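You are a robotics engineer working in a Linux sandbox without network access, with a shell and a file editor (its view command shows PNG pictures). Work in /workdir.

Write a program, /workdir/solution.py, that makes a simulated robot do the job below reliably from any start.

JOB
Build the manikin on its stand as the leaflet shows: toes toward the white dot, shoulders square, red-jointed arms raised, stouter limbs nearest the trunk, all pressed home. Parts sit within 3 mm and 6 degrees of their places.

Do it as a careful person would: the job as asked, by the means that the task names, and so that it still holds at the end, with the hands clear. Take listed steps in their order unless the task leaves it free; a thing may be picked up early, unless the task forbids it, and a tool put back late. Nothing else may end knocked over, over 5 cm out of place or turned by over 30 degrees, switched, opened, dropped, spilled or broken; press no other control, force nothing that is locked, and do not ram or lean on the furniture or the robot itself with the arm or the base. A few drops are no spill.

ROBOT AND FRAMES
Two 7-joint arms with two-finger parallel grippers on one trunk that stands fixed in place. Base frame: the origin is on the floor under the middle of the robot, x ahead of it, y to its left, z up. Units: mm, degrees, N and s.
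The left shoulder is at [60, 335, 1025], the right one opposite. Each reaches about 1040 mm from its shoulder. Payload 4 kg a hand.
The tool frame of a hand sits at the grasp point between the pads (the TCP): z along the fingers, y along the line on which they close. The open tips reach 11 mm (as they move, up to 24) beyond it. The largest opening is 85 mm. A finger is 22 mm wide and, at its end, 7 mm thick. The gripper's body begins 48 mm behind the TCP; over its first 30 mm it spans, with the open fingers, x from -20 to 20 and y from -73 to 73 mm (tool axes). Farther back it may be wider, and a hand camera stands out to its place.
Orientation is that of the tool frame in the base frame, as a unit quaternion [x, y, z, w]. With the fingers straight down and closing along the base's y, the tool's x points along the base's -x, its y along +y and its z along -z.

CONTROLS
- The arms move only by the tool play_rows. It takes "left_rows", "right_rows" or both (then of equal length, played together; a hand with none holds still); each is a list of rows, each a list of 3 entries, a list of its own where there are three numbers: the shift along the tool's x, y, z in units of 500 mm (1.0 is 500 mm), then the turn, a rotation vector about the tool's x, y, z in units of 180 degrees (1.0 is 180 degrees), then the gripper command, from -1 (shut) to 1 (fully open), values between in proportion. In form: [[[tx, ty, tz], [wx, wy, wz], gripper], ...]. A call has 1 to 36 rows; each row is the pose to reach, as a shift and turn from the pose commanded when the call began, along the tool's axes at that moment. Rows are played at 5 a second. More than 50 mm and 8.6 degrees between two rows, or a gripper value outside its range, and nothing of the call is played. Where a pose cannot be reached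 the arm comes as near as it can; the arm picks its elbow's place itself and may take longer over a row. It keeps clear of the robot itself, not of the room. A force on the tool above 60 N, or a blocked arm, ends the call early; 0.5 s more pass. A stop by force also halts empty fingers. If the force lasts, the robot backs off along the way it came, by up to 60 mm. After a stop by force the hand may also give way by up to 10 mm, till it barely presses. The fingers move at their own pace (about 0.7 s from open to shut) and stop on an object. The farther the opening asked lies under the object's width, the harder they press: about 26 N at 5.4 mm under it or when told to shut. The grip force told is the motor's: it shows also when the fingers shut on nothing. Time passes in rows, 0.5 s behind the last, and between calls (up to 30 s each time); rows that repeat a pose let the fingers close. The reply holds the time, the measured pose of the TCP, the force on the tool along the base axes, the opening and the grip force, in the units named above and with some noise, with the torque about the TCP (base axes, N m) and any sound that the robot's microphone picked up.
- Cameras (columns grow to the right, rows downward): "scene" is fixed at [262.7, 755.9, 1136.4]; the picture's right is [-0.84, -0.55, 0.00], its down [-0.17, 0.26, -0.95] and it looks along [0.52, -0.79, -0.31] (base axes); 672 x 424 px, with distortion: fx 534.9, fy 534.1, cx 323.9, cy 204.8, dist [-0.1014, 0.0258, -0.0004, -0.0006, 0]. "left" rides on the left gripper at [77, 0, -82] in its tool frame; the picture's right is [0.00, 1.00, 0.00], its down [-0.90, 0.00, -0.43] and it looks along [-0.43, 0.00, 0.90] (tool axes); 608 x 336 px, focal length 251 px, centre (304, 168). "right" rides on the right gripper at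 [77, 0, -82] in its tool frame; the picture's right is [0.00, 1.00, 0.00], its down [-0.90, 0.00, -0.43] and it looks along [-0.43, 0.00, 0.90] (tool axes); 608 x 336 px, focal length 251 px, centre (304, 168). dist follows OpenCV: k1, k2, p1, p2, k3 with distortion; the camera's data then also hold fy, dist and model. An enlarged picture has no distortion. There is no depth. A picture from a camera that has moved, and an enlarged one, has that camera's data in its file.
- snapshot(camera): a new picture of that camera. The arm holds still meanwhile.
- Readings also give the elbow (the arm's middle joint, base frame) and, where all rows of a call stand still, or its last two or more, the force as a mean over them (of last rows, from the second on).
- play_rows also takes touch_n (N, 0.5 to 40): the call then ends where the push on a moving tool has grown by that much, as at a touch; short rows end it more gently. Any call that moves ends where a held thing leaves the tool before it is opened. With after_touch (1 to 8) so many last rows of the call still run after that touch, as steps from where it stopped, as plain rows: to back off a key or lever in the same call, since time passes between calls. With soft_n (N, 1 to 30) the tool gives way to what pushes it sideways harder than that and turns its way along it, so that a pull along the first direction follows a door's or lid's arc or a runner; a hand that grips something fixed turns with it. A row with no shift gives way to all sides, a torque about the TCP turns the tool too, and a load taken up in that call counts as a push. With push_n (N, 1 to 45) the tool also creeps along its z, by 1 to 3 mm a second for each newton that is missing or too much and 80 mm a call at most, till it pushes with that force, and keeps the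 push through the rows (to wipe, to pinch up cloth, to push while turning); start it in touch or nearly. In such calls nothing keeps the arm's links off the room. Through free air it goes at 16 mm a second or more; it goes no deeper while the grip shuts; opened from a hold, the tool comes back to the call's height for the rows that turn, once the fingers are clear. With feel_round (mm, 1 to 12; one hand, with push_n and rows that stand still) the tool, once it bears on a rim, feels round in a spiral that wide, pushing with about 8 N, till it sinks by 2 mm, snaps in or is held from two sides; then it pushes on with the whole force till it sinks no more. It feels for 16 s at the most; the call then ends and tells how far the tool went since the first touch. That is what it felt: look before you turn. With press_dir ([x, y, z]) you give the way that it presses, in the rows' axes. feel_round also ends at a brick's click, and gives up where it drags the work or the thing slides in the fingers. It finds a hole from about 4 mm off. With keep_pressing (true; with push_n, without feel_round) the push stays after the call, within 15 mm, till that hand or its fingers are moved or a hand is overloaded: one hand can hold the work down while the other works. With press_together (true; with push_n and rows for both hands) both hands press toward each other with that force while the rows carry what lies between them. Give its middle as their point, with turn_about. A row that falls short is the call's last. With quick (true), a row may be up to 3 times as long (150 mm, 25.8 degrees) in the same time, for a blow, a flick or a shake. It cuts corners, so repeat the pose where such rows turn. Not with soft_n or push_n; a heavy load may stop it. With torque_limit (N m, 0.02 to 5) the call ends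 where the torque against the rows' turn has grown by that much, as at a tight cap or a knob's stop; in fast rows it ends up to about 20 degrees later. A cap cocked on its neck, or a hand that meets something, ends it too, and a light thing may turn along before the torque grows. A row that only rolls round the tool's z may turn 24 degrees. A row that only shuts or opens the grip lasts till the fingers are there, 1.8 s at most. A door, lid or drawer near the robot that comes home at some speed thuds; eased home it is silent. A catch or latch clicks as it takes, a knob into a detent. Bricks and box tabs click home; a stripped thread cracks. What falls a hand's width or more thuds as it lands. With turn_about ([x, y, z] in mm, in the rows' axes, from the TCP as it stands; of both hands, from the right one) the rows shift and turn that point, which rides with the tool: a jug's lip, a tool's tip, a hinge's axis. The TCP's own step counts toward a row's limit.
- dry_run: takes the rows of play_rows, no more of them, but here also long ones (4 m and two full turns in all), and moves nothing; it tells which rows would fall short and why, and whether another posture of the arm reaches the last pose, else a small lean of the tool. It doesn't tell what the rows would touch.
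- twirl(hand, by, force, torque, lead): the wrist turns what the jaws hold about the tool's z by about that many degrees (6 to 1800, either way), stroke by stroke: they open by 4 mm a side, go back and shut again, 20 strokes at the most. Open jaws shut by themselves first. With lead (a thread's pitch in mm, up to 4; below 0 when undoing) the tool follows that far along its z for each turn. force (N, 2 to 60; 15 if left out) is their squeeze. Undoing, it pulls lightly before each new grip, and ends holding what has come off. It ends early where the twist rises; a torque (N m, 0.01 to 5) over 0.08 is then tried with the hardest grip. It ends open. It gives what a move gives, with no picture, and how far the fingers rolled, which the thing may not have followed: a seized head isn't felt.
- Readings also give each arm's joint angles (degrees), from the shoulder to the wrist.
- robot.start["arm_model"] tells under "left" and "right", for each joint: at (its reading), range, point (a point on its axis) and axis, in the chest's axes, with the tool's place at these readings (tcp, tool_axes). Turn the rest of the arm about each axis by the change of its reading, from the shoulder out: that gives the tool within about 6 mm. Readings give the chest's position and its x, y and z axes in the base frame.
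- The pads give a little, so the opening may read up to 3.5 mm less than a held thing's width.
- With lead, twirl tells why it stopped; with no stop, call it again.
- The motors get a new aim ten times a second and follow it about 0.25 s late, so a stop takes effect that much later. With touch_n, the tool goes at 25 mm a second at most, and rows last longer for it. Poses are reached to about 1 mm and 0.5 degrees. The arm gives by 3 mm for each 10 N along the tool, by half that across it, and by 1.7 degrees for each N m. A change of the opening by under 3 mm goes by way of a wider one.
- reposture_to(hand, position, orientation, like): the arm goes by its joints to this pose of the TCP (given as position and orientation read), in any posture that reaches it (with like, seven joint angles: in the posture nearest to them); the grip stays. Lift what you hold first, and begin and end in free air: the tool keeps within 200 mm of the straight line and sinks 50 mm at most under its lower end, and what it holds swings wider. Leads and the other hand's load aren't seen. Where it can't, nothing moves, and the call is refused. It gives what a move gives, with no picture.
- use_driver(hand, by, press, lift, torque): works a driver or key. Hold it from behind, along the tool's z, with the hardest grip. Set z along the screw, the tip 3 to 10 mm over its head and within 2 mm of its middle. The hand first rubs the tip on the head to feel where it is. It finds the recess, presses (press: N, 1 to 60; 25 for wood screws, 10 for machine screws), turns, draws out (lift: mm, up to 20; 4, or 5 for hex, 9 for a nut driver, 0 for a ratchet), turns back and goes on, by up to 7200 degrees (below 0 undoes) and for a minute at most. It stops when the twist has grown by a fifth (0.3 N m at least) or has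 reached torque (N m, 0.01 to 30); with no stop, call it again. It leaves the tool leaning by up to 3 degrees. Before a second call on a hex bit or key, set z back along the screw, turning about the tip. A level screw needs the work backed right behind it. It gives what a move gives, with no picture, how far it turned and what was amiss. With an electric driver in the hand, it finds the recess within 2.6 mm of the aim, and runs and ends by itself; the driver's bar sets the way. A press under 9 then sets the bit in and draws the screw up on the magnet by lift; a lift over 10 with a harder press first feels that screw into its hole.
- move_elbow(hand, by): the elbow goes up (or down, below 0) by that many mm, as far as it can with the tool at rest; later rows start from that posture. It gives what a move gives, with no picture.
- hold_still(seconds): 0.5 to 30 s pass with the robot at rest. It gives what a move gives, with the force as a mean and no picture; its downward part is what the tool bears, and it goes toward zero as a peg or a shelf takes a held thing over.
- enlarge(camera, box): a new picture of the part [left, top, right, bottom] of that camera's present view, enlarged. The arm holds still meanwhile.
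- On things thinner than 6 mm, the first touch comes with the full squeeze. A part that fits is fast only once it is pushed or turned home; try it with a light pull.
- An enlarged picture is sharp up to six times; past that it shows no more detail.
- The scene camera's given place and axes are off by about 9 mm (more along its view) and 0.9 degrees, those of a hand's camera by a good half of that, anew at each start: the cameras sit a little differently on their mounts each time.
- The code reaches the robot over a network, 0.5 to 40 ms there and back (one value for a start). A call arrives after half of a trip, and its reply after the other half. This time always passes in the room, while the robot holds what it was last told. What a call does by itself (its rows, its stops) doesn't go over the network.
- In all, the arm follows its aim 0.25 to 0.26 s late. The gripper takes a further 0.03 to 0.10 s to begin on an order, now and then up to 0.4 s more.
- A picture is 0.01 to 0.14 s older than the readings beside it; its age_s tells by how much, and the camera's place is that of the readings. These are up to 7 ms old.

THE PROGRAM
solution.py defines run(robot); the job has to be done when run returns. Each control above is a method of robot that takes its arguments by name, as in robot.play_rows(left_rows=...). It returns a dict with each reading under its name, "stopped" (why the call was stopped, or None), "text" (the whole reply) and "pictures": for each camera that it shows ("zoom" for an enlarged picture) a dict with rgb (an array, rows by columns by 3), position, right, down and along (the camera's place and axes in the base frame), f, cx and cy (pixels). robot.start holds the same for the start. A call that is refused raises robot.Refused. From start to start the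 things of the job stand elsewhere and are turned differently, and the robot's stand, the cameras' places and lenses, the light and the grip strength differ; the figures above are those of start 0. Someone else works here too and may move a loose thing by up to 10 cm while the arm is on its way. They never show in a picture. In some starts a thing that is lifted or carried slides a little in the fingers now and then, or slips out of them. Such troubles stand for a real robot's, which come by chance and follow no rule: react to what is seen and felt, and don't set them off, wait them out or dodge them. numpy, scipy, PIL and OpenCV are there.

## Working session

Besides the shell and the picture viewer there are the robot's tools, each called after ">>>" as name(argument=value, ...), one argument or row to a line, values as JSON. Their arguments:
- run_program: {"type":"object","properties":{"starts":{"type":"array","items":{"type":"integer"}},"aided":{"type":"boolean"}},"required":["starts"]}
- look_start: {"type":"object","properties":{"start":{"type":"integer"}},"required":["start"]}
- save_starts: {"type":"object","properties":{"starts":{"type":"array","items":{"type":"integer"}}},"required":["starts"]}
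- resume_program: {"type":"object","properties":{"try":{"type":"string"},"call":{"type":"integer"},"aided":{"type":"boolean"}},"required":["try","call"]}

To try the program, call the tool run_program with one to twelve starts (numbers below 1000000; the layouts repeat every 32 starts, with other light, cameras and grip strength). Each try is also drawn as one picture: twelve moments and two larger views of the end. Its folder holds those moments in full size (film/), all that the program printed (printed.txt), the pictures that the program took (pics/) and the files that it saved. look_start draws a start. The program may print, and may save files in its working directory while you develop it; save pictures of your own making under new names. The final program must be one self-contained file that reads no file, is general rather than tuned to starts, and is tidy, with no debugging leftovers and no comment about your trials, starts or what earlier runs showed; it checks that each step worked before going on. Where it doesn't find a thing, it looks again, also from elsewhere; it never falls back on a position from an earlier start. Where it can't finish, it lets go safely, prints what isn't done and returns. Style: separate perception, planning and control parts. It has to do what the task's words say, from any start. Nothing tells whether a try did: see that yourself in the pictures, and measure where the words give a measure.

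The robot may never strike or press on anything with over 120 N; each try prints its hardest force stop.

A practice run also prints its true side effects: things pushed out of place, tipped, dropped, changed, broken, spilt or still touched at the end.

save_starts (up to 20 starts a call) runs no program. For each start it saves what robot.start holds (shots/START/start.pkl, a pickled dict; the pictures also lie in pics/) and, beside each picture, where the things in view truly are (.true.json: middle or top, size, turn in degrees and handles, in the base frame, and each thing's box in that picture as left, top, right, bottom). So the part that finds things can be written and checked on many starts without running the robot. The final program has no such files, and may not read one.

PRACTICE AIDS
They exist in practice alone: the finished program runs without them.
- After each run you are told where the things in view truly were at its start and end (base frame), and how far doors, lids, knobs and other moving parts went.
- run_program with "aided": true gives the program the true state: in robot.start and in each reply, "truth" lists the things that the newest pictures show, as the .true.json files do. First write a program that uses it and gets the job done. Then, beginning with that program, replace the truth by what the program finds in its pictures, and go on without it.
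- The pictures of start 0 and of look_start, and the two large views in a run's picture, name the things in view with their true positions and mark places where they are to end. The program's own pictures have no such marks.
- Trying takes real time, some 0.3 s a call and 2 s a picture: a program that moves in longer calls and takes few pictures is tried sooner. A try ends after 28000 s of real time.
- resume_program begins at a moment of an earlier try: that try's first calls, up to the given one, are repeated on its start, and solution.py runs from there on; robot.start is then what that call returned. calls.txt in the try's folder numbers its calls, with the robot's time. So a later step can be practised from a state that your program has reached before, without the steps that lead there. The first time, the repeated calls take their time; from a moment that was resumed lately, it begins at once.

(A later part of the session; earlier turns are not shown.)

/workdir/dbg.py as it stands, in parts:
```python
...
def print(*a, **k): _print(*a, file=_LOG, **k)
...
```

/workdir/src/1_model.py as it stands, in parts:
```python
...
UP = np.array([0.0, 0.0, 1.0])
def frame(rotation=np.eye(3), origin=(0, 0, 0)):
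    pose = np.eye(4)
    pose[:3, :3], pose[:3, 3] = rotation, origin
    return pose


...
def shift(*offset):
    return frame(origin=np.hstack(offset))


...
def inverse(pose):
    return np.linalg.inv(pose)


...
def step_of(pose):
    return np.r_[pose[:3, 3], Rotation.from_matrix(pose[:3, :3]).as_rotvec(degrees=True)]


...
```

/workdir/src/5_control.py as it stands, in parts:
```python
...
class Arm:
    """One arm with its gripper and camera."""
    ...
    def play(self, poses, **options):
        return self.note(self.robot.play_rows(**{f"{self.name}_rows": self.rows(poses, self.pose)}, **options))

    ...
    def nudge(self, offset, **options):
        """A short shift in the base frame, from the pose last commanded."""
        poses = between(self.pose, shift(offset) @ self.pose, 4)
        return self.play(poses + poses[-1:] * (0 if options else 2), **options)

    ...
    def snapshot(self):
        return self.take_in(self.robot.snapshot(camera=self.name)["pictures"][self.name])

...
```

```bash
cd /workdir && cat src/6_job.py dbg.py mk.sh dev.py t5.py; ls runs runs/009_start0 | head -80
```

```text
# ============================================================================= job

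class Builder:
    """Knows what stands where, and builds the figure step by step."""

    def __init__(self, robot):
        self.arms = {name: Arm(robot, name) for name in SIDES}
        self.reaches = {name: arm.reach for name, arm in self.arms.items()}
        self.ground = None
        self.loose = []
        self.placed = {}

    @property
    def figure(self):
        return [self.ground.stand, *self.placed.values()]

    @property
    def bodies(self):
        return self.figure + self.loose

    def other(self, arm):
        return next(other for other in self.arms.values() if other is not arm)

    def travel(self, arm, pose, held=None, within=1.5):
        opening = arm.width if held else arm.opening
        arm.go(*route(arm.reach, arm.pose, pose, opening, self.bodies, self.ground, held), within=within)

    def in_view(self, arm):
        return fingers(arm.pose, arm.width)

    # ----- getting to know the table

    def survey_pose(self, arm, table):
        return shift(540, 300 * arm.reach.side, table + 160) @ leaning(-10 * arm.reach.side, 52)

    def set_up(self):
        table = 740.0
        for arm in self.arms.values():
            arm.reposture(arm.reach.home(table + 210))
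        wide, sightings, middle = [], [], None
        for arm in self.arms.values():
            side = arm.reach.side
            arm.go(self.survey_pose(arm, table))
            wide.append(arm.snapshot())
            middle = spot_stand(wide[-1], table) if middle is None else middle
            for heading, lean, distance, above, aside, roll in CALIBRATION_VIEWS:
                arm.go(looking_at(middle, heading * side, lean, distance, above, aside * side, roll))
                view = arm.zoom(middle + 55 * np.array([[1, 0, 0], [-1, 0, 0], [0, 1, 0], [0, -1, 0]]), 22)
                found = find_stand(view, middle, [self.in_view(arm)])
                if found.good:
                    sightings.append((view, found.body))
            arm.go(self.survey_pose(arm, table))
        stand, misfit = calibrate(sightings, [arm.mount for arm in self.arms.values()])
        table = stand.pose[2, 3] - STAND_HEIGHT
        self.ground = Ground(table, stand)
        for view in wide:
            self.ground.mats += [mat for mat in find_mats(view, table)
                                 if all(np.linalg.norm(mat.centre - known.centre) > 100 for known in self.ground.mats)]
        for arm in self.arms.values():
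            self.scan(arm)

    def scan(self, arm):
        """Adds the parts that the arm sees from where it is and that aren't known yet."""
        hand = self.in_view(arm)
        wide = arm.snapshot()
        spots = [patch.spot for patch in patches(wide, self.ground, self.bodies + [hand])
                 if 560 < patch.spot[0] < 900 and -30 < patch.spot[1] * arm.reach.side < 560]
        while spots:
            first = min(spots, key=lambda spot: abs(spot[1]))
            group = [spot for spot in spots if abs(spot[0] - first[0]) < 50 and abs(spot[1] - first[1]) < 130]
            spots = [spot for spot in spots if not any(spot is member for member in group)]
            view = arm.zoom(group, 42)
            for patch in patches(view, self.ground, self.bodies + [hand]) if view else ():
                if patch.whole and min(np.linalg.norm(patch.spot - spot) for spot in group) < 20:
                    score, body = identify(view, patch, self.ground, self.bodies + [hand])
                    if score > 1.5:
                        self.loose.append(body)

    # ----- one part

    def seat(self, kind, height, across):
        """Where a part belongs: square to the stand, on the pins of the parts that bear it."""
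        stand = self.ground.stand.pose
        planned = stand @ shift(across, 0, height)
        misses = [apply(body.pose, (across - x, 0, height - z)) - planned[:3, 3] for (x, z), body in self.bearers(height, across)]
        return shift(np.mean(misses, 0) if misses else np.zeros(3)) @ planned

    def bearers(self, height, across):
        """The placed parts, by their seats, whose pins hold the part at this seat."""
        return [((x, z), body) for (x, z), body in self.placed.items() for piece in body.kind.pieces
                if piece.material == "steel" and abs(z + piece.points[:, 2].min() - height) < 1
                and abs(x + piece.centre[0] - across) < 13]

    def pick(self, arm, move):
        part, grasp = move.part, move.grasp
        arm.opening = grasp.width + OPEN_TO_PICK
        self.travel(arm, move.taken @ grasp.tool @ shift(0, 0, -BACK_OFF))
        view = arm.zoom(apply(move.taken, part.kind.points))
        others = [body for body in self.bodies if body is not part] + [self.in_view(arm)]
        found = fit(Body(part.kind, move.taken), [view], [2, 2, 0.1, 0, 0, 3 * (part.kind.period > 0)], others)
        if not found.good:
            raise Setback(f"the {part.kind.name} is not where it was")
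        tool = found.body.pose @ grasp.tool
        arm.go(tool @ shift(0, 0, -BACK_OFF), tool @ shift(0, 0, -8), step=15)
        arm.go(tool, within=0.3, step=4)
        taken = Body(part.kind, inverse(arm.pose) @ found.body.pose)
        arm.set_fingers(0)
        self.loose.remove(part)
        if abs(arm.width - grasp.width + 1) > 3:
            raise Setback(f"the fingers missed the {part.kind.name}")
        arm.go(shift(25 * UP) @ arm.pose, step=10)
        return taken

    def place(self, arm, move, held, across, height):
        watcher, kind = self.other(arm), held.kind
        seat = self.seat(kind, height, across)
        spin = inverse(seat) @ move.left
        spin[:3, 3] = 0
        lift = (20 if kind is HIP else 13) * UP
        tool = seat @ spin @ inverse(held.pose)
        self.travel(arm, shift(lift - STAND_OFF * unit(tool[:3, 2] * (1, 1, 0))) @ tool, held)

        part = Body(kind, arm.pose @ held.pose)
        points = np.vstack([apply(part.pose, kind.points), seat[:3, 3] - 12 * UP, seat[:3, 3] + 10 * UP])
        views = [arm.zoom(points), watcher.zoom(points)]
        hands = [self.in_view(arm), self.in_view(watcher)]
        found = fit(part, views, [2, 0.3, 2, 0.7, 4, 0.7], self.figure + hands, shift(apply(part.pose, (0, *GRIP_POINTS[kind][0]))) @ frame(arm.pose[:3, :3]))
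        held = Body(kind, inverse(arm.pose) @ found.body.pose)
        for _, body in self.bearers(height, across):
            others = [other for other in self.figure if other is not body] + hands + [found.body]
            seen = fit(body, views, [0.5, 0.5, 0.2, 0.2, 0.2, 0], others, wide=False)
            if seen.good:
                body.pose = seen.body.pose
        tool = self.seat(kind, height, across) @ spin @ inverse(held.pose)
        arm.go(shift(lift) @ tool, step=10)
        arm.go(shift(lift - 3.5 * UP) @ tool, within=0.2)
        press_home(arm, tool)
        part = Body(kind, arm.pose @ held.pose)
        arm.set_fingers(arm.width + OPEN_TO_RELEASE)
        arm.go(arm.pose @ shift(0, 0, -12), step=4)
        arm.go(arm.pose @ shift(0, 0, -60), step=20)
        points = apply(part.pose, kind.points)
        views = [arm.zoom(points), watcher.zoom(points)]
        found = fit(part, views, [1, 1, 1, 2, 2, 2 * (kind.period > 0)], self.figure + [self.in_view(arm), self.in_view(watcher)])
        self.placed[across, height] = found.body

    def build(self):
        self.set_up()
        for kind, height, places in LEAFLET:
            places = list(places)
            while places:
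                parts = [body for body in self.loose if body.kind is kind]
                move, index = plan_step(self.reaches, parts, [self.seat(kind, height, x) for x in places], self.bodies, self.ground)
                arm, across = self.arms[move.hand], places.pop(index)
                watcher = self.other(arm)
                taking, leaving = move.taken @ move.grasp.tool, move.left @ move.grasp.tool
                busy = [taking, taking @ shift(0, 0, -BACK_OFF), leaving, leaving @ shift(0, 0, -75)]
                watcher.opening = 20
                self.travel(watcher, watching_pose(watcher.reach, move.left[:3, 3] + 15 * UP, self.ground.table, busy))
                held = self.pick(arm, move)
                self.place(arm, move, held, across, height)
        for arm in self.arms.values():
            self.travel(arm, arm.reach.home(self.ground.table + 260))


# Heading, lean, distance, the stand's angles above and aside in the picture, and roll, for the left hand.
CALIBRATION_VIEWS = [(-26, 40, 290, 0, 0, 0), (-50, 45, 220, -5, 0, 0), (-26, 45, 230, 0, 0, 45), (-26, 45, 230, 0, 0, -45),
                     (10, 40, 200, -5, 0, 0), (-25, 50, 300, 13, 34, 0)]


def run(robot):
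    Builder(robot).build()


# ---- development only
import pickle as _pk, time as _tm, traceback as _tb, sys as _sys, os as _os
np.set_printoptions(precision=2, suppress=True, linewidth=170)
_fit, _run, _N = fit, run, [0]
_LOG = open('log.txt', 'w', buffering=1)
_print = print
def print(*a, **k): _print(*a, file=_LOG, **k)
def _draw(view, b, others, txt):
    im = np.clip(view.rgb, 0, 255).astype(np.uint8).copy()
    o = trace(b, view, others)
    if len(o.points):
        px = view.project(apply(b.pose, o.points)); off, ok = view.edges(px, o.normals, 3); ok &= abs(off) < 2
        for p, k in zip(px, ok): cv2.circle(im, tuple((p * 16).astype(int).tolist()), 12, (0, 255, 0) if k else (255, 0, 255), -1, cv2.LINE_AA, 4)
    cv2.putText(im, txt, (4, 14), 0, .5, (255, 255, 0), 1, cv2.LINE_AA)
    return im
def fit(body, views, spread, others=(), about=None, wide=True):
    f = _fit(body, views, spread, others, about, wide)
    who = _sys._getframe(1).f_code.co_name
    if who not in ('identify', 'find_stand'):
        _N[0] += 1
        A = shift(body.centre) if about is None else about
        print(f'  fit{_N[0]} {who} {body.kind.name}', step_of(inverse(A) @ f.body.pose @ inverse(body.pose) @ A), np.round(f.support, 2), 'at', f.body.pose[:3, 3], 'tilt %.1f' % angle_between(f.body.pose[:3, 2], UP))
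        cv2.imwrite(f'fit{_N[0]:03}.jpg', np.hstack([_draw(v, f.body, others, f'{_N[0]} {who} {body.kind.name}') for v in views])[..., ::-1])
        _pk.dump((body.kind.name, body.pose, [v._pic for v in views], [v.mount for v in views and []], [(v.mount.step, v.mount.offset) for v in views], spread, about, wide, [(o.kind.name, o.pose, o.kind.points if o.kind.name == 'fingers' else None) for o in others]), open(f'fit{_N[0]:03}.pkl', 'wb'))
    return f
_vinit = View.__init__
def _vi(s, picture, mount):
    _vinit(s, picture, mount); s._pic = picture
View.__init__ = _vi
_note = Arm.note
def _n(s, r):
    ex = [x for x in r['text'].split('\n') if x and not x.startswith(('left_', 'right_', 'chest', 'time_s'))]
    if ex or r['stopped']: print('   >>', s.name, r['time_s'], _sys._getframe(2).f_code.co_name, r['stopped'], ex)
    return _note(s, r)
Arm.note = _n
_ps = plan_step
def plan_step(*a, **k):
    m, i = r = _ps(*a, **k)
    if m:
        t, l = m.taken @ m.grasp.tool, m.left @ m.grasp.tool
        print(f'PLAN {m.part.kind.name} {m.hand} at {m.part.centre.round()} az {bearing(t[:3,2]):.0f} {bearing(l[:3,2]):.0f} lean {angle_between(l[:3,2],-UP):.0f} w {m.grasp.width:.1f} cost {m.grasp.cost:.1f} {m.cost:.1f}')
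    else: print('PLAN none')
    return r
_cal = calibrate
def calibrate(s, m):
    r = _cal(s, m); print('CAL', len(s), step_of(r[0].pose), round(r[1], 2), m[0].step, m[1].step, m[1].offset); return r
_id = identify
def identify(v, p, *a):
    sc, b = r = _id(v, p, *a); print('  id', p.spot.round(), round(sc, 2), b and (b.kind.name, b.upright)); return r
_sf = Arm.set_fingers
def _s(s, o):
    _sf(s, o); print('  fingers', s.name, round(o, 1), s.width, s.read('grip_force'), s.force, s.read('joint angles').round(), s.reading['time_s'])
Arm.set_fingers = _s
def run(robot):
    try: _run(robot)
    except Exception: print(_tb.format_exc()); _print(_tb.format_exc()[-400:])
cd /workdir; cat src/[1-8]*.py > solution.py; [ "$1" = final ] || cat dbg.py >> solution.py; python -c "import solution"
import glob,pickle,time,sys
exec(''.join(open(f).read() for f in sorted(glob.glob('/workdir/src/[1-8]*.py'))))
np.set_printoptions(precision=2,suppress=True,linewidth=190)
def draw(view,bodies,others=(),col=(0,255,0)):
    im=np.clip(view.rgb,0,255).astype(np.uint8).copy()
    for b in bodies:
        o=trace(b,view,[x for x in list(others)+list(bodies) if x is not b])
        if not len(o.points): continue
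        px=view.project(apply(b.pose,o.points)); off,ok=view.edges(px,o.normals,3); ok&=abs(off)<2
        for p,k in zip(px,ok): cv2.circle(im,tuple((p*16).astype(int).tolist()),12,col if k else (255,0,255),-1,cv2.LINE_AA,4)
    return im
def sheet(T,cols,name='v/a.png',scale=1):
    T=list(T)+[T[0]*0]*(-len(T)%cols)
    im=np.vstack([np.hstack(T[i:i+cols]) for i in range(0,len(T),cols)])
    cv2.imwrite(name,cv2.resize(im,None,fx=scale,fy=scale,interpolation=cv2.INTER_AREA)[...,::-1])
from dev import *
import json
K={k.name:k for k in PARTS}
for s in map(int,sys.argv[1:]):
    t=json.load(open(f'shots/{s}/pics/000_scene.true.json')); t=t['things'] if 'things' in t else t
    st=[x for x in t if 'stand' in x['name']][0]; S=Body(STAND,shift(*st['centre'][:2],758)@turn('z',st['yaw'])@shift(0,6,0))
    loose=[Body(K[x['name'][8:]],shift(*x['centre'][:2],749)@turn('z',x['yaw'])@shift(0,7.3*('foot' in x['name']),0)) for x in t if x['name'][8:] in K]
    if len(loose)<16:
        f=[b for b in loose if b.kind is FOOT and b.centre[1]<0]
        if f and sum(b.kind is HAND for b in loose)<2: loose.append(Body(HAND,f[0].pose@shift(50,-7.3,0)))
    mats=[]
    for sg,k in ((1,HIP),(-1,CHEST)):
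        b=[b for b in loose if b.kind is k][0]; mats.append(Body(Kind('mat',180,block((-120,-80,0),(120,80,9))),b.pose@shift(0,-40,-9)))
    G=Ground(740.,S,mats); R={n:Reach(g,np.array([60,335*g,1025.])) for n,g in SIDES.items()}
    fig=[S]; print('start',s,st['centre'],st['yaw']+90,len(loose))
    for kind,h,xs in LEAFLET:
        xs=list(xs)
        while xs:
            t0=time.time()
            m,i=plan_step(R,[p for p in loose if p.kind is kind],[S.pose@shift(x,0,h) for x in xs],loose+fig,G)
            if not m: print('  NO PLAN',kind.name); fig.append(Body(kind,S.pose@shift(xs.pop(),0,h))); continue
            x=xs[i]; xs.remove(x); loose.remove(m.part)
            a,b=m.taken@m.grasp.tool,m.left@m.grasp.tool
            if len(sys.argv)<4 or m.cost>3.2: print(f'  {kind.name:10} {m.hand:5} y{m.part.centre[1]:5.0f} x{x:5} az {bearing(a[:3,2]):4.0f} {bearing(b[:3,2]):4.0f} lean {angle_between(a[:3,2],-UP):.0f} gcost {m.grasp.cost:.1f} cost {m.cost:.1f} gap {clearance(a,gripper_boxes(m.grasp.width+11),loose+fig,G):.1f} {clearance(b,gripper_boxes(m.grasp.width+3.5),loose+fig,G):.1f} t {time.time()-t0:.1f}')
            fig.append(Body(kind,m.left))
runs:
002_start1
003_start0
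004_start0
005_start0
006_start0
007_start0
008_start1
008_start13
008_start16
008_start18
008_start3
008_start4
008_start8
008_start9
009_start0

runs/009_start0:
calls.txt
film
film.png
fit001.jpg
fit001.pkl
fit002.jpg
fit002.pkl
fit003.jpg
fit003.pkl
fit004.jpg
fit004.pkl
fit005.jpg
fit005.pkl
fit006.jpg
fit006.pkl
fit007.jpg
fit007.pkl
fit008.jpg
fit008.pkl
fit009.jpg
fit009.pkl
fit010.jpg
fit010.pkl
fit011.jpg
fit011.pkl
fit012.jpg
fit012.pkl
fit013.jpg
fit013.pkl
fit014.jpg
fit014.pkl
fit015.jpg
fit015.pkl
fit016.jpg
fit016.pkl
fit017.jpg
fit017.pkl
fit018.jpg
fit018.pkl
fit019.jpg
fit019.pkl
fit020.jpg
fit020.pkl
fit021.jpg
fit021.pkl
fit022.jpg
fit022.pkl
fit023.jpg
fit023.pkl
log.txt
pics
printed.txt
solution.py
```

```bash
cd /workdir && tail -12 runs/009_start0/calls.txt | cut -c1-400; grep -v "joints allow" runs/009_start0/log.txt | tail -22 | cut -c1-250; tail -4 runs/009_start0/log.txt | cut -c1-200; grep "joints allow" runs/009_start0/log.txt | tail -4 | cut -c1-600; ls runs/009_start0/film
```

```text
343 433.9 s play_rows
344 433.9 s enlarge
345 433.9 s enlarge
346 436.5 s play_rows
347 437.4 s play_rows
348 439.2 s play_rows
349 439.2 s enlarge
350 441.0 s play_rows
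351 442.0 s play_rows
352 443.3 s play_rows
353 444.2 s play_rows
354 445.1 s play_rows
  u [0.73 0.67 0.03] [0.7 0.5 4.9] [ 0.03 -0.15 -0.1 ] 19.1 ['heard: snap']
  u [0.03 0.17 0.03] [0.1 1.  4.7] [ 0.06 -0.12 -0.1 ] 19.1 ['heard: snap']
  fingers right 22.6 23.0 0.1 [0.  0.8 0. ] [-16.  71. -64.  68.  41.  35.  28.] 429.2
  fit22 place thigh [-0.11  0.05  0.19 -0.7   0.29 -0.  ] [0.77 0.86] at [766.24 -45.25 814.08] tilt 0.9
PLAN hip block left at [744. 263. 759.] az 8 -21 lean 35 w 43.7 cost 1.4 2.6
  fit23 pick hip block [ 0.11  0.17  0.11 -0.    0.    0.12] [0.99] at [744.58 263.35 748.24] tilt 0.0
Traceback (most recent call last):
  File "solution.py", line 1227, in run
    try: _run(robot)
         ~~~~^^^^^^^
  File "solution.py", line 1170, in run
    Builder(robot).build()
    ~~~~~~~~~~~~~~~~~~~~^^
  File "solution.py", line 1158, in build
    held = self.pick(arm, move)
  File "solution.py", line 1103, in pick
    arm.go(tool, within=0.3, step=4)
    ~~~~~~^^^^^^^^^^^^^^^^^^^^^^^^^^
  File "solution.py", line 928, in go
    raise Setback(f"the {self.name} arm does not reach its pose")
<run_path>.Setback: the left arm does not reach its pose

  File "solution.py", line 928, in go
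    raise Setback(f"the {self.name} arm does not reach its pose")
<run_path>.Setback: the left arm does not reach its pose

   >> left 442.0 follow None ["left joints allow a turn about the tool's z of: [270.0, -140.0]"]
   >> left 443.3 follow None ["left joints allow a turn about the tool's z of: [270.0, -140.0]"]
   >> left 444.2 follow None ["left joints allow a turn about the tool's z of: [270.0, -140.0]"]
   >> left 445.1 follow None ["left joints allow a turn about the tool's z of: [270.0, -140.0]"]
00_0s.png
01_38s.png
02_58s.png
03_91s.png
04_118s.png
05_139s.png
06_174s.png
07_205s.png
08_255s.png
09_317s.png
10_371s.png
11_445s.png
```

View /workdir/runs/009_start0/film/11_445s.png

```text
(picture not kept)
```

View /workdir/runs/009_start0/fit023.jpg

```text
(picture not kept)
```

```bash
cd /workdir && cp solution.py /tmp/sol_keep.py && cat > solution.py <<'E'
import numpy as np, os
def run(robot):
    print(os.getcwd(), os.path.exists('/workdir/cal.pkl'), list(robot.start.keys()))
    print(robot.start['text'])
    r = robot.hold_still(seconds=1)
    print(r['text'][:400])
    robot.snapshot(camera='left')
    r = robot.play_rows(left_rows=[[[0,0,-0.04],[0,0,0],0.29],[[0,0,-0.08],[0,0,0],0.29],[[0,0,-0.12],[0,0,0],0.29]])
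    print(r['text'][:300])
    robot.snapshot(camera='left')
    robot.enlarge(camera='scene', box=[150,240,350,370])
E
```

```text
(no output)
```

>>> resume_program(
  try="009_start0",
  call=354,
)

```text
start 0: the program ran to its end; ended at 446 s after 5 calls; force stops 0; side effects: none; picture: runs/010_start0/film.png
truly, at the start (base frame, mm): manikin stand middle [765.0, -31.0, 753.0], turned -111.0 degrees; manikin hip block middle [745.0, 263.0, 764.0], turned -82.0 degrees; manikin foot middle [665.0, 202.0, 759.0], turned -82.0 degrees; manikin shin middle [757.0, 174.0, 775.0], turned -82.0 degrees; manikin thigh middle [733.0, 353.0, 779.0], turned -82.0 degrees; manikin foot middle [692.0, -207.0, 759.0], turned -95.0 degrees; manikin shin middle [778.0, -224.0, 775.0], turned -95.0 degrees; manikin thigh middle [762.0, -404.0, 779.0], turned -95.0 degrees; manikin waist ball middle [659.0, 302.0, 760.0], turned -82.0 degrees; manikin chest middle [770.0, -314.0, 772.0], turned -95.0 degrees; manikin head middle [686.0, -357.0, 767.0], turned -95.0 degrees; manikin upper arm middle [679.0, 154.0, 771.0], turned -82.0 degrees; manikin forearm middle [652.0, 352.0, 768.0], turned -82.0 degrees; manikin hand middle [665.0, 253.0, 762.0], turned -82.0 degrees; manikin upper arm middle [691.0, -307.0, 771.0], turned -95.0 degrees; manikin forearm middle [682.0, -407.0, 768.0], turned -95.0 degrees
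truly, at the end (base frame, mm): manikin stand middle [765.0, -31.0, 753.0], turned -111.0 degrees; manikin hip block middle [745.0, 263.0, 764.0], turned -82.0 degrees; manikin foot middle [768.0, -19.0, 769.0], turned -111.0 degrees; manikin thigh middle [775.0, -22.0, 846.0], turned -113.0 degrees; manikin foot middle [760.0, -43.0, 769.0], turned -110.0 degrees; manikin shin middle [766.0, -45.0, 797.0], turned -47.0 degrees; manikin thigh middle [766.0, -45.0, 846.0], turned -26.0 degrees; manikin waist ball middle [659.0, 302.0, 760.0], turned -82.0 degrees; manikin chest middle [770.0, -314.0, 772.0], turned -95.0 degrees; manikin head middle [686.0, -357.0, 767.0], turned -95.0 degrees; manikin upper arm middle [679.0, 154.0, 771.0], turned -82.0 degrees; manikin forearm middle [652.0, 352.0, 768.0], turned -82.0 degrees; manikin hand middle [665.0, 253.0, 762.0], turned -82.0 degrees; manikin upper arm middle [691.0, -307.0, 771.0], turned -95.0 degrees; manikin forearm middle [682.0, -407.0, 768.0], turned -95.0 degrees; manikin hand middle [695.0, -257.0, 762.0], turned -95.0 degrees
/workdir/runs/010_start0 True ['stopped', 'text', 'time_s', 'left_position', 'left_orientation', 'left_contact_force', 'left_ft_torque', 'left_gripper_width', 'left_grip_force', 'left_joint angles', 'left_elbow', 'right_position', 'right_orientation', 'right_contact_force', 'right_ft_torque', 'right_gripper_width', 'right_grip_force', 'right_joint angles', 'right_elbow', "left joints allow a turn about the tool's z of", 'chest position', 'chest axes', 'pictures', 'arm_model']
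time_s: 443.0
left_position: [740.1, 263.4, 776.1]
left_orientation: [0.952, 0.064, 0.298, -0.022]
left_contact_force: [-0.3, -0.3, -0.5]
left_ft_torque: [0.0, -0.03, 0.04]
left_gripper_width: 54.8
left_grip_force: 0.1
left_joint angles: [-24.1, 76.9, -70.9, 91.1, 113.5, 63.6, -85.0]
left_elbow: [428.6, 503.5, 1127.3]
right_position: [689.4, -264.4, 929.7]
right_orientation: [0.886, 0.197, 0.41, -0.092]
right_contact_force: [-0.3, -1.2, 0.8]
right_ft_torque: [0.02, -0.02, 0.02]
right_gripper_width: 19.8
right_grip_force: 0.1
right_joint angles: [-29.1, 38.2, -35.6, 109.2, 33.5, -6.9, -1.4]
right_elbow: [279.8, -461.0, 1359.0]
left joints allow a turn about the tool's z of: [270.0, -140.0]
chest position: [0.0, -0.2, 1024.7]
chest axes: [[1.0, 0.0, 0.0], [0.0, 1.0, 0.0], [0.0, 0.0, 1.0]]
time_s: 444.5
left_position: [740.1, 263.3, 776.0]
left_orientation: [0.952, 0.064, 0.298, -0.022]
left_contact_force: [0.8, -0.4, 0.1]
left_mean force: [-0.02, 0.02, -0.03]
left_ft_torque: [0.02, 0.01, -0.02]
left_gripper_width: 54.8
left_grip_force: 0.1
left_joint angles: [-24.1, 76.9, -70.9, 91.2, 113.5, 63.6, -85.0]
left_elbow: [428.6, 503.5, 1127.3]
right_position: [689.4, -264.4, 929.7]
righ
time_s: 445.6
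left_position: [706.5, 258.3, 825.2]
left_orientation: [0.952, 0.064, 0.299, -0.022]
left_contact_force: [0.5, 0.2, 0.7]
left_ft_torque: [-0.01, 0.02, -0.02]
left_gripper_width: 54.8
left_grip_force: 0.1
left_joint angles: [-26.0, 71.8, -75.1, 97.5, 109.7, 67.8, -86.9]
left_elbow: [411
```

```bash
cd /workdir && cat src/[1-5]*.py > solution.py && cat >> solution.py <<'E'
def run(robot):
    np.set_printoptions(precision=2, suppress=True, linewidth=170)
    a = Arm(robot, 'left'); a.opening = 54.8
    a.nudge(30*UP)
    p0 = a.pose; cmd = np.zeros(3)
    for d in [(0,0,-4),(0,0,-1),(0,0,-1),(0,0,1),(0,0,1),(0,0,1),(0,0,0),(1,0,0),(1,0,0),(-1,0,0),(-1,0,0),(-.3,0,0),(-.3,0,0),(0,1,0),(0,1,0),(0,-1,0),(0,-1,0),(0,-.3,0),(0,-.3,0),(0,-.3,0),(0,0,0),(0,0,0),(5,0,0),(-5,0,0),(0,5,0),(0,-5,0),(0,0,-10),(0,0,10)]:
        cmd += d
        a.play([shift(d) @ a.pose]*2)
        e = step_of(inverse(shift(p0[:3,3])) @ a.pose @ inverse(frame(p0[:3,:3])))
        print(d, 'err', e[:3]-cmd, e[3:])
E
```

```text
(no output)
```

>>> resume_program(
  try="009_start0",
  call=354,
)

```text
start 0: the program ran to its end; ended at 471 s after 29 calls; force stops 0; side effects: none; picture: runs/011_start0/film.png
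truly, at the start (base frame, mm): manikin stand middle [765.0, -31.0, 753.0], turned -111.0 degrees; manikin hip block middle [745.0, 263.0, 764.0], turned -82.0 degrees; manikin foot middle [665.0, 202.0, 759.0], turned -82.0 degrees; manikin shin middle [757.0, 174.0, 775.0], turned -82.0 degrees; manikin thigh middle [733.0, 353.0, 779.0], turned -82.0 degrees; manikin foot middle [692.0, -207.0, 759.0], turned -95.0 degrees; manikin shin middle [778.0, -224.0, 775.0], turned -95.0 degrees; manikin thigh middle [762.0, -404.0, 779.0], turned -95.0 degrees; manikin waist ball middle [659.0, 302.0, 760.0], turned -82.0 degrees; manikin chest middle [770.0, -314.0, 772.0], turned -95.0 degrees; manikin head middle [686.0, -357.0, 767.0], turned -95.0 degrees; manikin upper arm middle [679.0, 154.0, 771.0], turned -82.0 degrees; manikin forearm middle [652.0, 352.0, 768.0], turned -82.0 degrees; manikin hand middle [665.0, 253.0, 762.0], turned -82.0 degrees; manikin upper arm middle [691.0, -307.0, 771.0], turned -95.0 degrees; manikin forearm middle [682.0, -407.0, 768.0], turned -95.0 degrees
truly, at the end (base frame, mm): manikin stand middle [765.0, -31.0, 753.0], turned -111.0 degrees; manikin hip block middle [745.0, 263.0, 764.0], turned -82.0 degrees; manikin foot middle [768.0, -19.0, 769.0], turned -111.0 degrees; manikin shin middle [775.0, -22.0, 797.0], turned -104.0 degrees; manikin thigh middle [775.0, -22.0, 846.0], turned -113.0 degrees; manikin foot middle [760.0, -43.0, 769.0], turned -110.0 degrees; manikin shin middle [766.0, -45.0, 797.0], turned -47.0 degrees; manikin thigh middle [766.0, -45.0, 846.0], turned -26.0 degrees; manikin waist ball middle [659.0, 302.0, 760.0], turned -82.0 degrees; manikin chest middle [770.0, -314.0, 772.0],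 turned -95.0 degrees; manikin head middle [686.0, -357.0, 767.0], turned -95.0 degrees; manikin upper arm middle [679.0, 154.0, 771.0], turned -82.0 degrees; manikin forearm middle [652.0, 352.0, 768.0], turned -82.0 degrees; manikin hand middle [665.0, 253.0, 762.0], turned -82.0 degrees; manikin upper arm middle [691.0, -307.0, 771.0], turned -95.0 degrees; manikin forearm middle [682.0, -407.0, 768.0], turned -95.0 degrees
(0, 0, -4) err [ 0.   0.2 -0.3] [-0. -0.  0.]
(0, 0, -1) err [-0.3  0.2 -0.4] [-0. -0.  0.]
(0, 0, -1) err [-0.2  0.3 -0.6] [-0. -0.  0.]
(0, 0, 1) err [-1.  -0.2 -0.4] [-0. -0.  0.]
(0, 0, 1) err [-1.1 -0.4 -0.1] [-0. -0.  0.]
(0, 0, 1) err [-1.1 -0.4 -0.2] [-0. -0.  0.]
(0, 0, 0) err [-1.1 -0.4 -0.2] [-0. -0.  0.]
(1, 0, 0) err [-1.1  0.3 -0.2] [-0. -0.  0.]
(1, 0, 0) err [-1.   0.9 -0.1] [-0. -0.  0.]
(-1, 0, 0) err [-0.9  0.5 -0.3] [-0. -0.  0.]
(-1, 0, 0) err [-0.6 -0.2 -0.3] [-0. -0.  0.]
(-0.3, 0, 0) err [-0.3 -0.3 -0.3] [-0. -0.  0.]
(-0.3, 0, 0) err [-0.  -0.2 -0.4] [-0. -0.  0.]
(0, 1, 0) err [-0.5 -0.3  0. ] [-0. -0.  0.]
(0, 1, 0) err [0.1 0.  0.1] [-0. -0.  0.]
(0, -1, 0) err [-0.4 -0.4  0. ] [-0. -0.  0.]
(0, -1, 0) err [-0.  -0.2  0.2] [-0. -0.  0.]
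(0, -0.3, 0) err [-0.   0.1  0.1] [-0. -0.  0.]
(0, -0.3, 0) err [-0.   0.4  0.1] [-0. -0.  0.]
(0, -0.3, 0) err [-0.   0.7  0.1] [-0. -0.  0.]
(0, 0, 0) err [-0.   0.7  0.1] [-0. -0.  0.]
(0, 0, 0) err [-0.   0.7  0.1] [-0. -0.  0.]
(5, 0, 0) err [-0.8  0.2 -0.6] [-0. -0.  0.]
(-5, 0, 0) err [0.1 0.4 0. ] [-0. -0.  0.]
(0, 5, 0) err [-0.5  0.4 -1.3] [-0. -0.  0.]
(0, -5, 0) err [ 0.2  1.  -1.1] [-0. -0.  0.]
(0, 0, -10) err [ 0.5  0.8 -1.7] [-0. -0.  0.]
(0, 0, 10) err [0.2 0.5 0.2] [ 0.01 -0.11 -0.  ]
```

```bash
cd /workdir && ls runs/010_start0/pics | tail -8
```

```text
396_left.json
396_left.png
398_left.json
398_left.png
399_zoom.json
399_zoom.png
```

View /workdir/runs/010_start0/pics/399_zoom.png

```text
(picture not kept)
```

```bash
cd /workdir && grep -v "joints allow" runs/009_start0/log.txt | grep -n "" | sed -n '/PLAN shin/,/PLAN thigh/p' | cut -c1-170 | head -70
```

```text
81:PLAN shin left at [756. 174. 770.] az -10 -31 lean 45 w 14.4 cost 0.0 0.0
82:  fit7 pick shin [ 0.97 -0.35  0.04  0.    0.   -0.  ] [0.96] at [756.75 173.92 748.15] tilt 0.0
83:  fingers left 0 13.5 25.8 [ 0.2 -0.1 -0.1] [-22.  79. -71.  97. 129.  56. -84.] 221.2
84:  fit8 place shin [-0.72 -0.77 -0.25 -0.52 -0.01 -0.55] [0.84 0.97] at [752.59  -8.09 782.77] tilt 0.7
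85:  fit9 place foot [-0.1  -0.11  0.01  0.02  0.05 -0.  ] [0.97 0.94] at [775.34 -22.24 757.24] tilt 0.8
86:    [ 0.69 -0.75  9.19] [0. 0. 0.] [-0.02  0.02  0.  ] 13.5 []
87:    [0.79 0.85 8.09] [ 0.4 -0.2  0.6] [ 0.02  0.   -0.01] 13.5 []
88:    [0.59 0.25 6.59] [-1.8 -0.5 -1.2] [-0.06  0.05  0.  ] 13.5 []
89:    [0.99 0.15 6.49] [-1.9 -1.7  0.1] [-0.06  0.11 -0.01] 13.5 []
90:    [0.49 0.65 5.19] [-2.2 -2.4  0.6] [-0.09  0.06 -0.02] 13.5 []
91:    [0.59 0.35 2.79] [-0.7 -0.9  0.5] [-0.05  0.03 -0.05] 13.5 []
92:    [0.19 0.75 1.39] [-0.4 -0.9 -0.1] [-0.11  0.02  0.01] 13.5 []
93:    [0.09 0.85 1.29] [-0.5 -1.1  1.2] [-0.09 -0.02  0.02] 13.5 []
94:    [0.09 0.15 0.49] [-0.8 -1.9  1.3] [-0.09 -0.01  0.04] 13.5 ['heard: snap']
95:    [ 0.19 -0.15  0.09] [-0.8 -1.7  2.6] [-0.11  0.03 -0.02] 13.5 ['heard: snap']
96:    [ 0.09  0.05 -0.01] [-1.5 -2.5  3.6] [-0.12  0.01 -0.06] 13.5 ['heard: snap']
97:    [ 0.09  0.05 -0.01] [-1.7 -2.3  3.1] [-0.12  0.06 -0.03] 13.5 ['heard: snap']
98:    [ 0.09 -0.05 -0.01] [-1.2 -1.6  3.9] [-0.07  0.02 -0.03] 13.5 ['heard: snap']
99:    [ 0.19 -0.15 -0.01] [-2.6 -1.2  6.2] [-0.05  0.07 -0.02] 13.5 ['heard: snap']
100:    [ 0.19 -0.15 -0.01] [-2.5 -0.8  6. ] [-0.09  0.06  0.01] 13.5 ['heard: snap']
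101:    [ 0.29 -0.15 -0.01] [-2.8 -0.6  4.8] [-0.05  0.06  0.07] 13.5 ['heard: snap']
102:    [ 0.19 -0.15 -0.31] [-2.9 -0.1  6.4] [-0.12  0.01  0.07] 13.5 ['heard: snap']
103:    [ 0.09  0.05 -0.31] [-1.4 -1.9  5.7] [-0.12 -0.02  0.02] 13.5 ['heard: snap']
104:    [-0.01  0.05 -0.31] [-1.3 -1.9  7. ] [-0.14 -0.02  0.08] 13.5 ['heard: snap']
105:    [ 0.09 -0.15 -0.31] [-1.6 -0.2  8.1] [-0.06  0.02  0.06] 13.5 ['heard: snap']
106:    [ 0.09 -0.15 -0.41] [-1.5 -0.3  8.6] [-0.03  0.    0.07] 13.5 ['heard: snap']
107:    [ 0.09 -0.05 -0.41] [ 0.  -0.6 10. ] [-0.11 -0.08  0.09] 13.5 ['heard: snap']
108:  u [-0.01 -0.05 -0.41] [-0.4 -1.1  8.2] [-0.1  -0.08  0.04] 13.5 ['heard: snap']
109:  u [-0.21  0.05 -0.51] [ 1.5 -1.5  5.4] [-0.11 -0.1   0.05] 13.5 ['heard: snap']
110:  u [-0.31  0.05 -0.51] [ 2.4 -1.1  4.5] [-0.11 -0.09  0.  ] 13.5 ['heard: snap']
111:  fingers left 17.0 17.2 0.0 [-0.3 -0.1  0.1] [ -5.  79. -72.  78. 115.  44. -59.] 262.5
112:  fit10 place shin [0.15 0.04 0.18 0.41 0.69 0.  ] [0.98 0.92] at [775.47 -22.42 770.03] tilt 0.1
113:PLAN shin right at [ 778. -225.  770.] az 10 59 lean 45 w 14.4 cost 0.0 0.3
114:  fit11 pick shin [-0.04  0.72  0.04 -0.    0.   -0.  ] [1.] at [ 778.09 -224.75  748.22] tilt 0.0
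115:  fingers right 0 13.7 26.0 [-0.5  0.2  0.2] [-27.  77. -68.  95. 127.  48. -81.] 278.0
116:  fit12 place shin [-0.34 -0.41  0.65 -0.74  0.1  -0.72] [0.58 0.99] at [753.04 -70.23 782.21] tilt 0.7
117:  fit13 place foot [-0.59  1.08  0.24 -0.03  0.02  0.  ] [1.   0.97] at [765.83 -45.3  756.79] tilt 0.8
118:    [0.02 0.89 8.71] [0. 0. 0.] [ 0.    0.01 -0.01] 13.7 []
119:    [-0.48  1.09  7.41] [-0.6  1.2  0.2] [-0.02  0.01  0.01] 13.7 []
120:    [-0.58  0.79  5.31] [0.1 1.  0.1] [-0.05  0.   -0.03] 13.7 []
121:    [-0.28  0.59  4.51] [-0.2 -0.1  1.7] [-0.01 -0.05  0.02] 13.7 []
122:    [-0.48  0.39  3.21] [-0.3  0.7 -0.8] [ 0.   -0.02 -0.01] 13.7 []
123:    [0.22 0.59 2.11] [-0.3  0.1  1.1] [-0.08  0.02 -0.02] 13.7 []
124:    [-0.18  0.69  2.21] [ 0.  -1.1  0.6] [-0.11  0.02  0.  ] 13.7 []
125:    [-0.38  0.49  1.51] [-0.2 -0.1  0.6] [-0.05  0.    0.  ] 13.7 []
126:    [-0.38  0.49  1.21] [-0.2  0.4  0.1] [-0.01 -0.03 -0.01] 13.7 []
127:    [0.22 0.49 0.51] [-2.2 -0.4  1.5] [-0.04  0.    0.  ] 13.7 []
128:    [ 0.22 -0.11 -0.29] [-0.8 -0.1  2.8] [0.   0.06 0.01] 13.7 ['heard: snap']
129:    [ 0.12 -0.01 -0.29] [0.7 0.1 2.7] [ 0.01 -0.06 -0.03] 13.7 ['heard: snap']
130:    [ 0.12  0.09 -0.39] [ 0.1 -1.4  3.5] [-0.02 -0.04  0.  ] 13.7 ['heard: snap']
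131:    [ 0.22  0.19 -0.39] [ 0.2 -0.8  3.7] [-0.04 -0.06  0.  ] 13.7 ['heard: snap']
132:    [ 0.32  0.19 -0.39] [-0.6 -0.8  5.1] [ 0.01 -0.02 -0.03] 13.7 ['heard: snap']
133:    [ 0.32  0.19 -0.39] [ 0.2 -0.4  4.7] [ 0.04 -0.06 -0.06] 13.7 ['heard: snap']
134:    [ 0.42  0.29 -0.39] [ 0.2 -0.2  7.2] [ 0.02 -0.07 -0.02] 13.7 ['heard: snap']
135:    [ 0.42  0.39 -0.39] [ 0.3 -0.8  6.3] [ 0.02 -0.04  0.01] 13.7 ['heard: snap']
136:    [ 0.52  0.39 -0.39] [-2.4 -0.7  7.2] [ 0.04  0.01 -0.02] 13.7 ['heard: snap']
137:    [ 0.32  0.29 -0.29] [-0.6  0.1  6.4] [ 0.03 -0.08  0.01] 13.7 ['heard: snap']
138:    [ 0.32  0.29 -0.29] [0.2 0.  9.1] [ 0.08 -0.09  0.  ] 13.7 ['heard: snap']
139:  u [ 0.02  0.09 -0.39] [1.5 1.5 6.9] [ 0.07 -0.15  0.01] 13.7 ['heard: snap']
140:  u [ 0.12  0.09 -0.39] [1.9 0.6 5. ] [ 0.05 -0.11  0.09] 13.7 ['heard: snap']
141:  u [ 0.02  0.09 -0.49] [1.  1.1 4.1] [ 0.03 -0.08  0.04] 13.7 ['heard: snap']
142:  fingers right 17.2 17.5 0.0 [-0.2 -0.4 -0.1] [-20.  85. -81.  72.  73.  38.  13.] 316.6
143:  fit14 place shin [-0.29  0.09  0.49 -0.72  0.72  0.  ] [0.97 0.98] at [765.95 -45.16 769.9 ] tilt 0.5
144:PLAN thigh left at [733. 352. 771.] az 0 -31 lean 45 w 19.6 cost 0.0 0.0
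```

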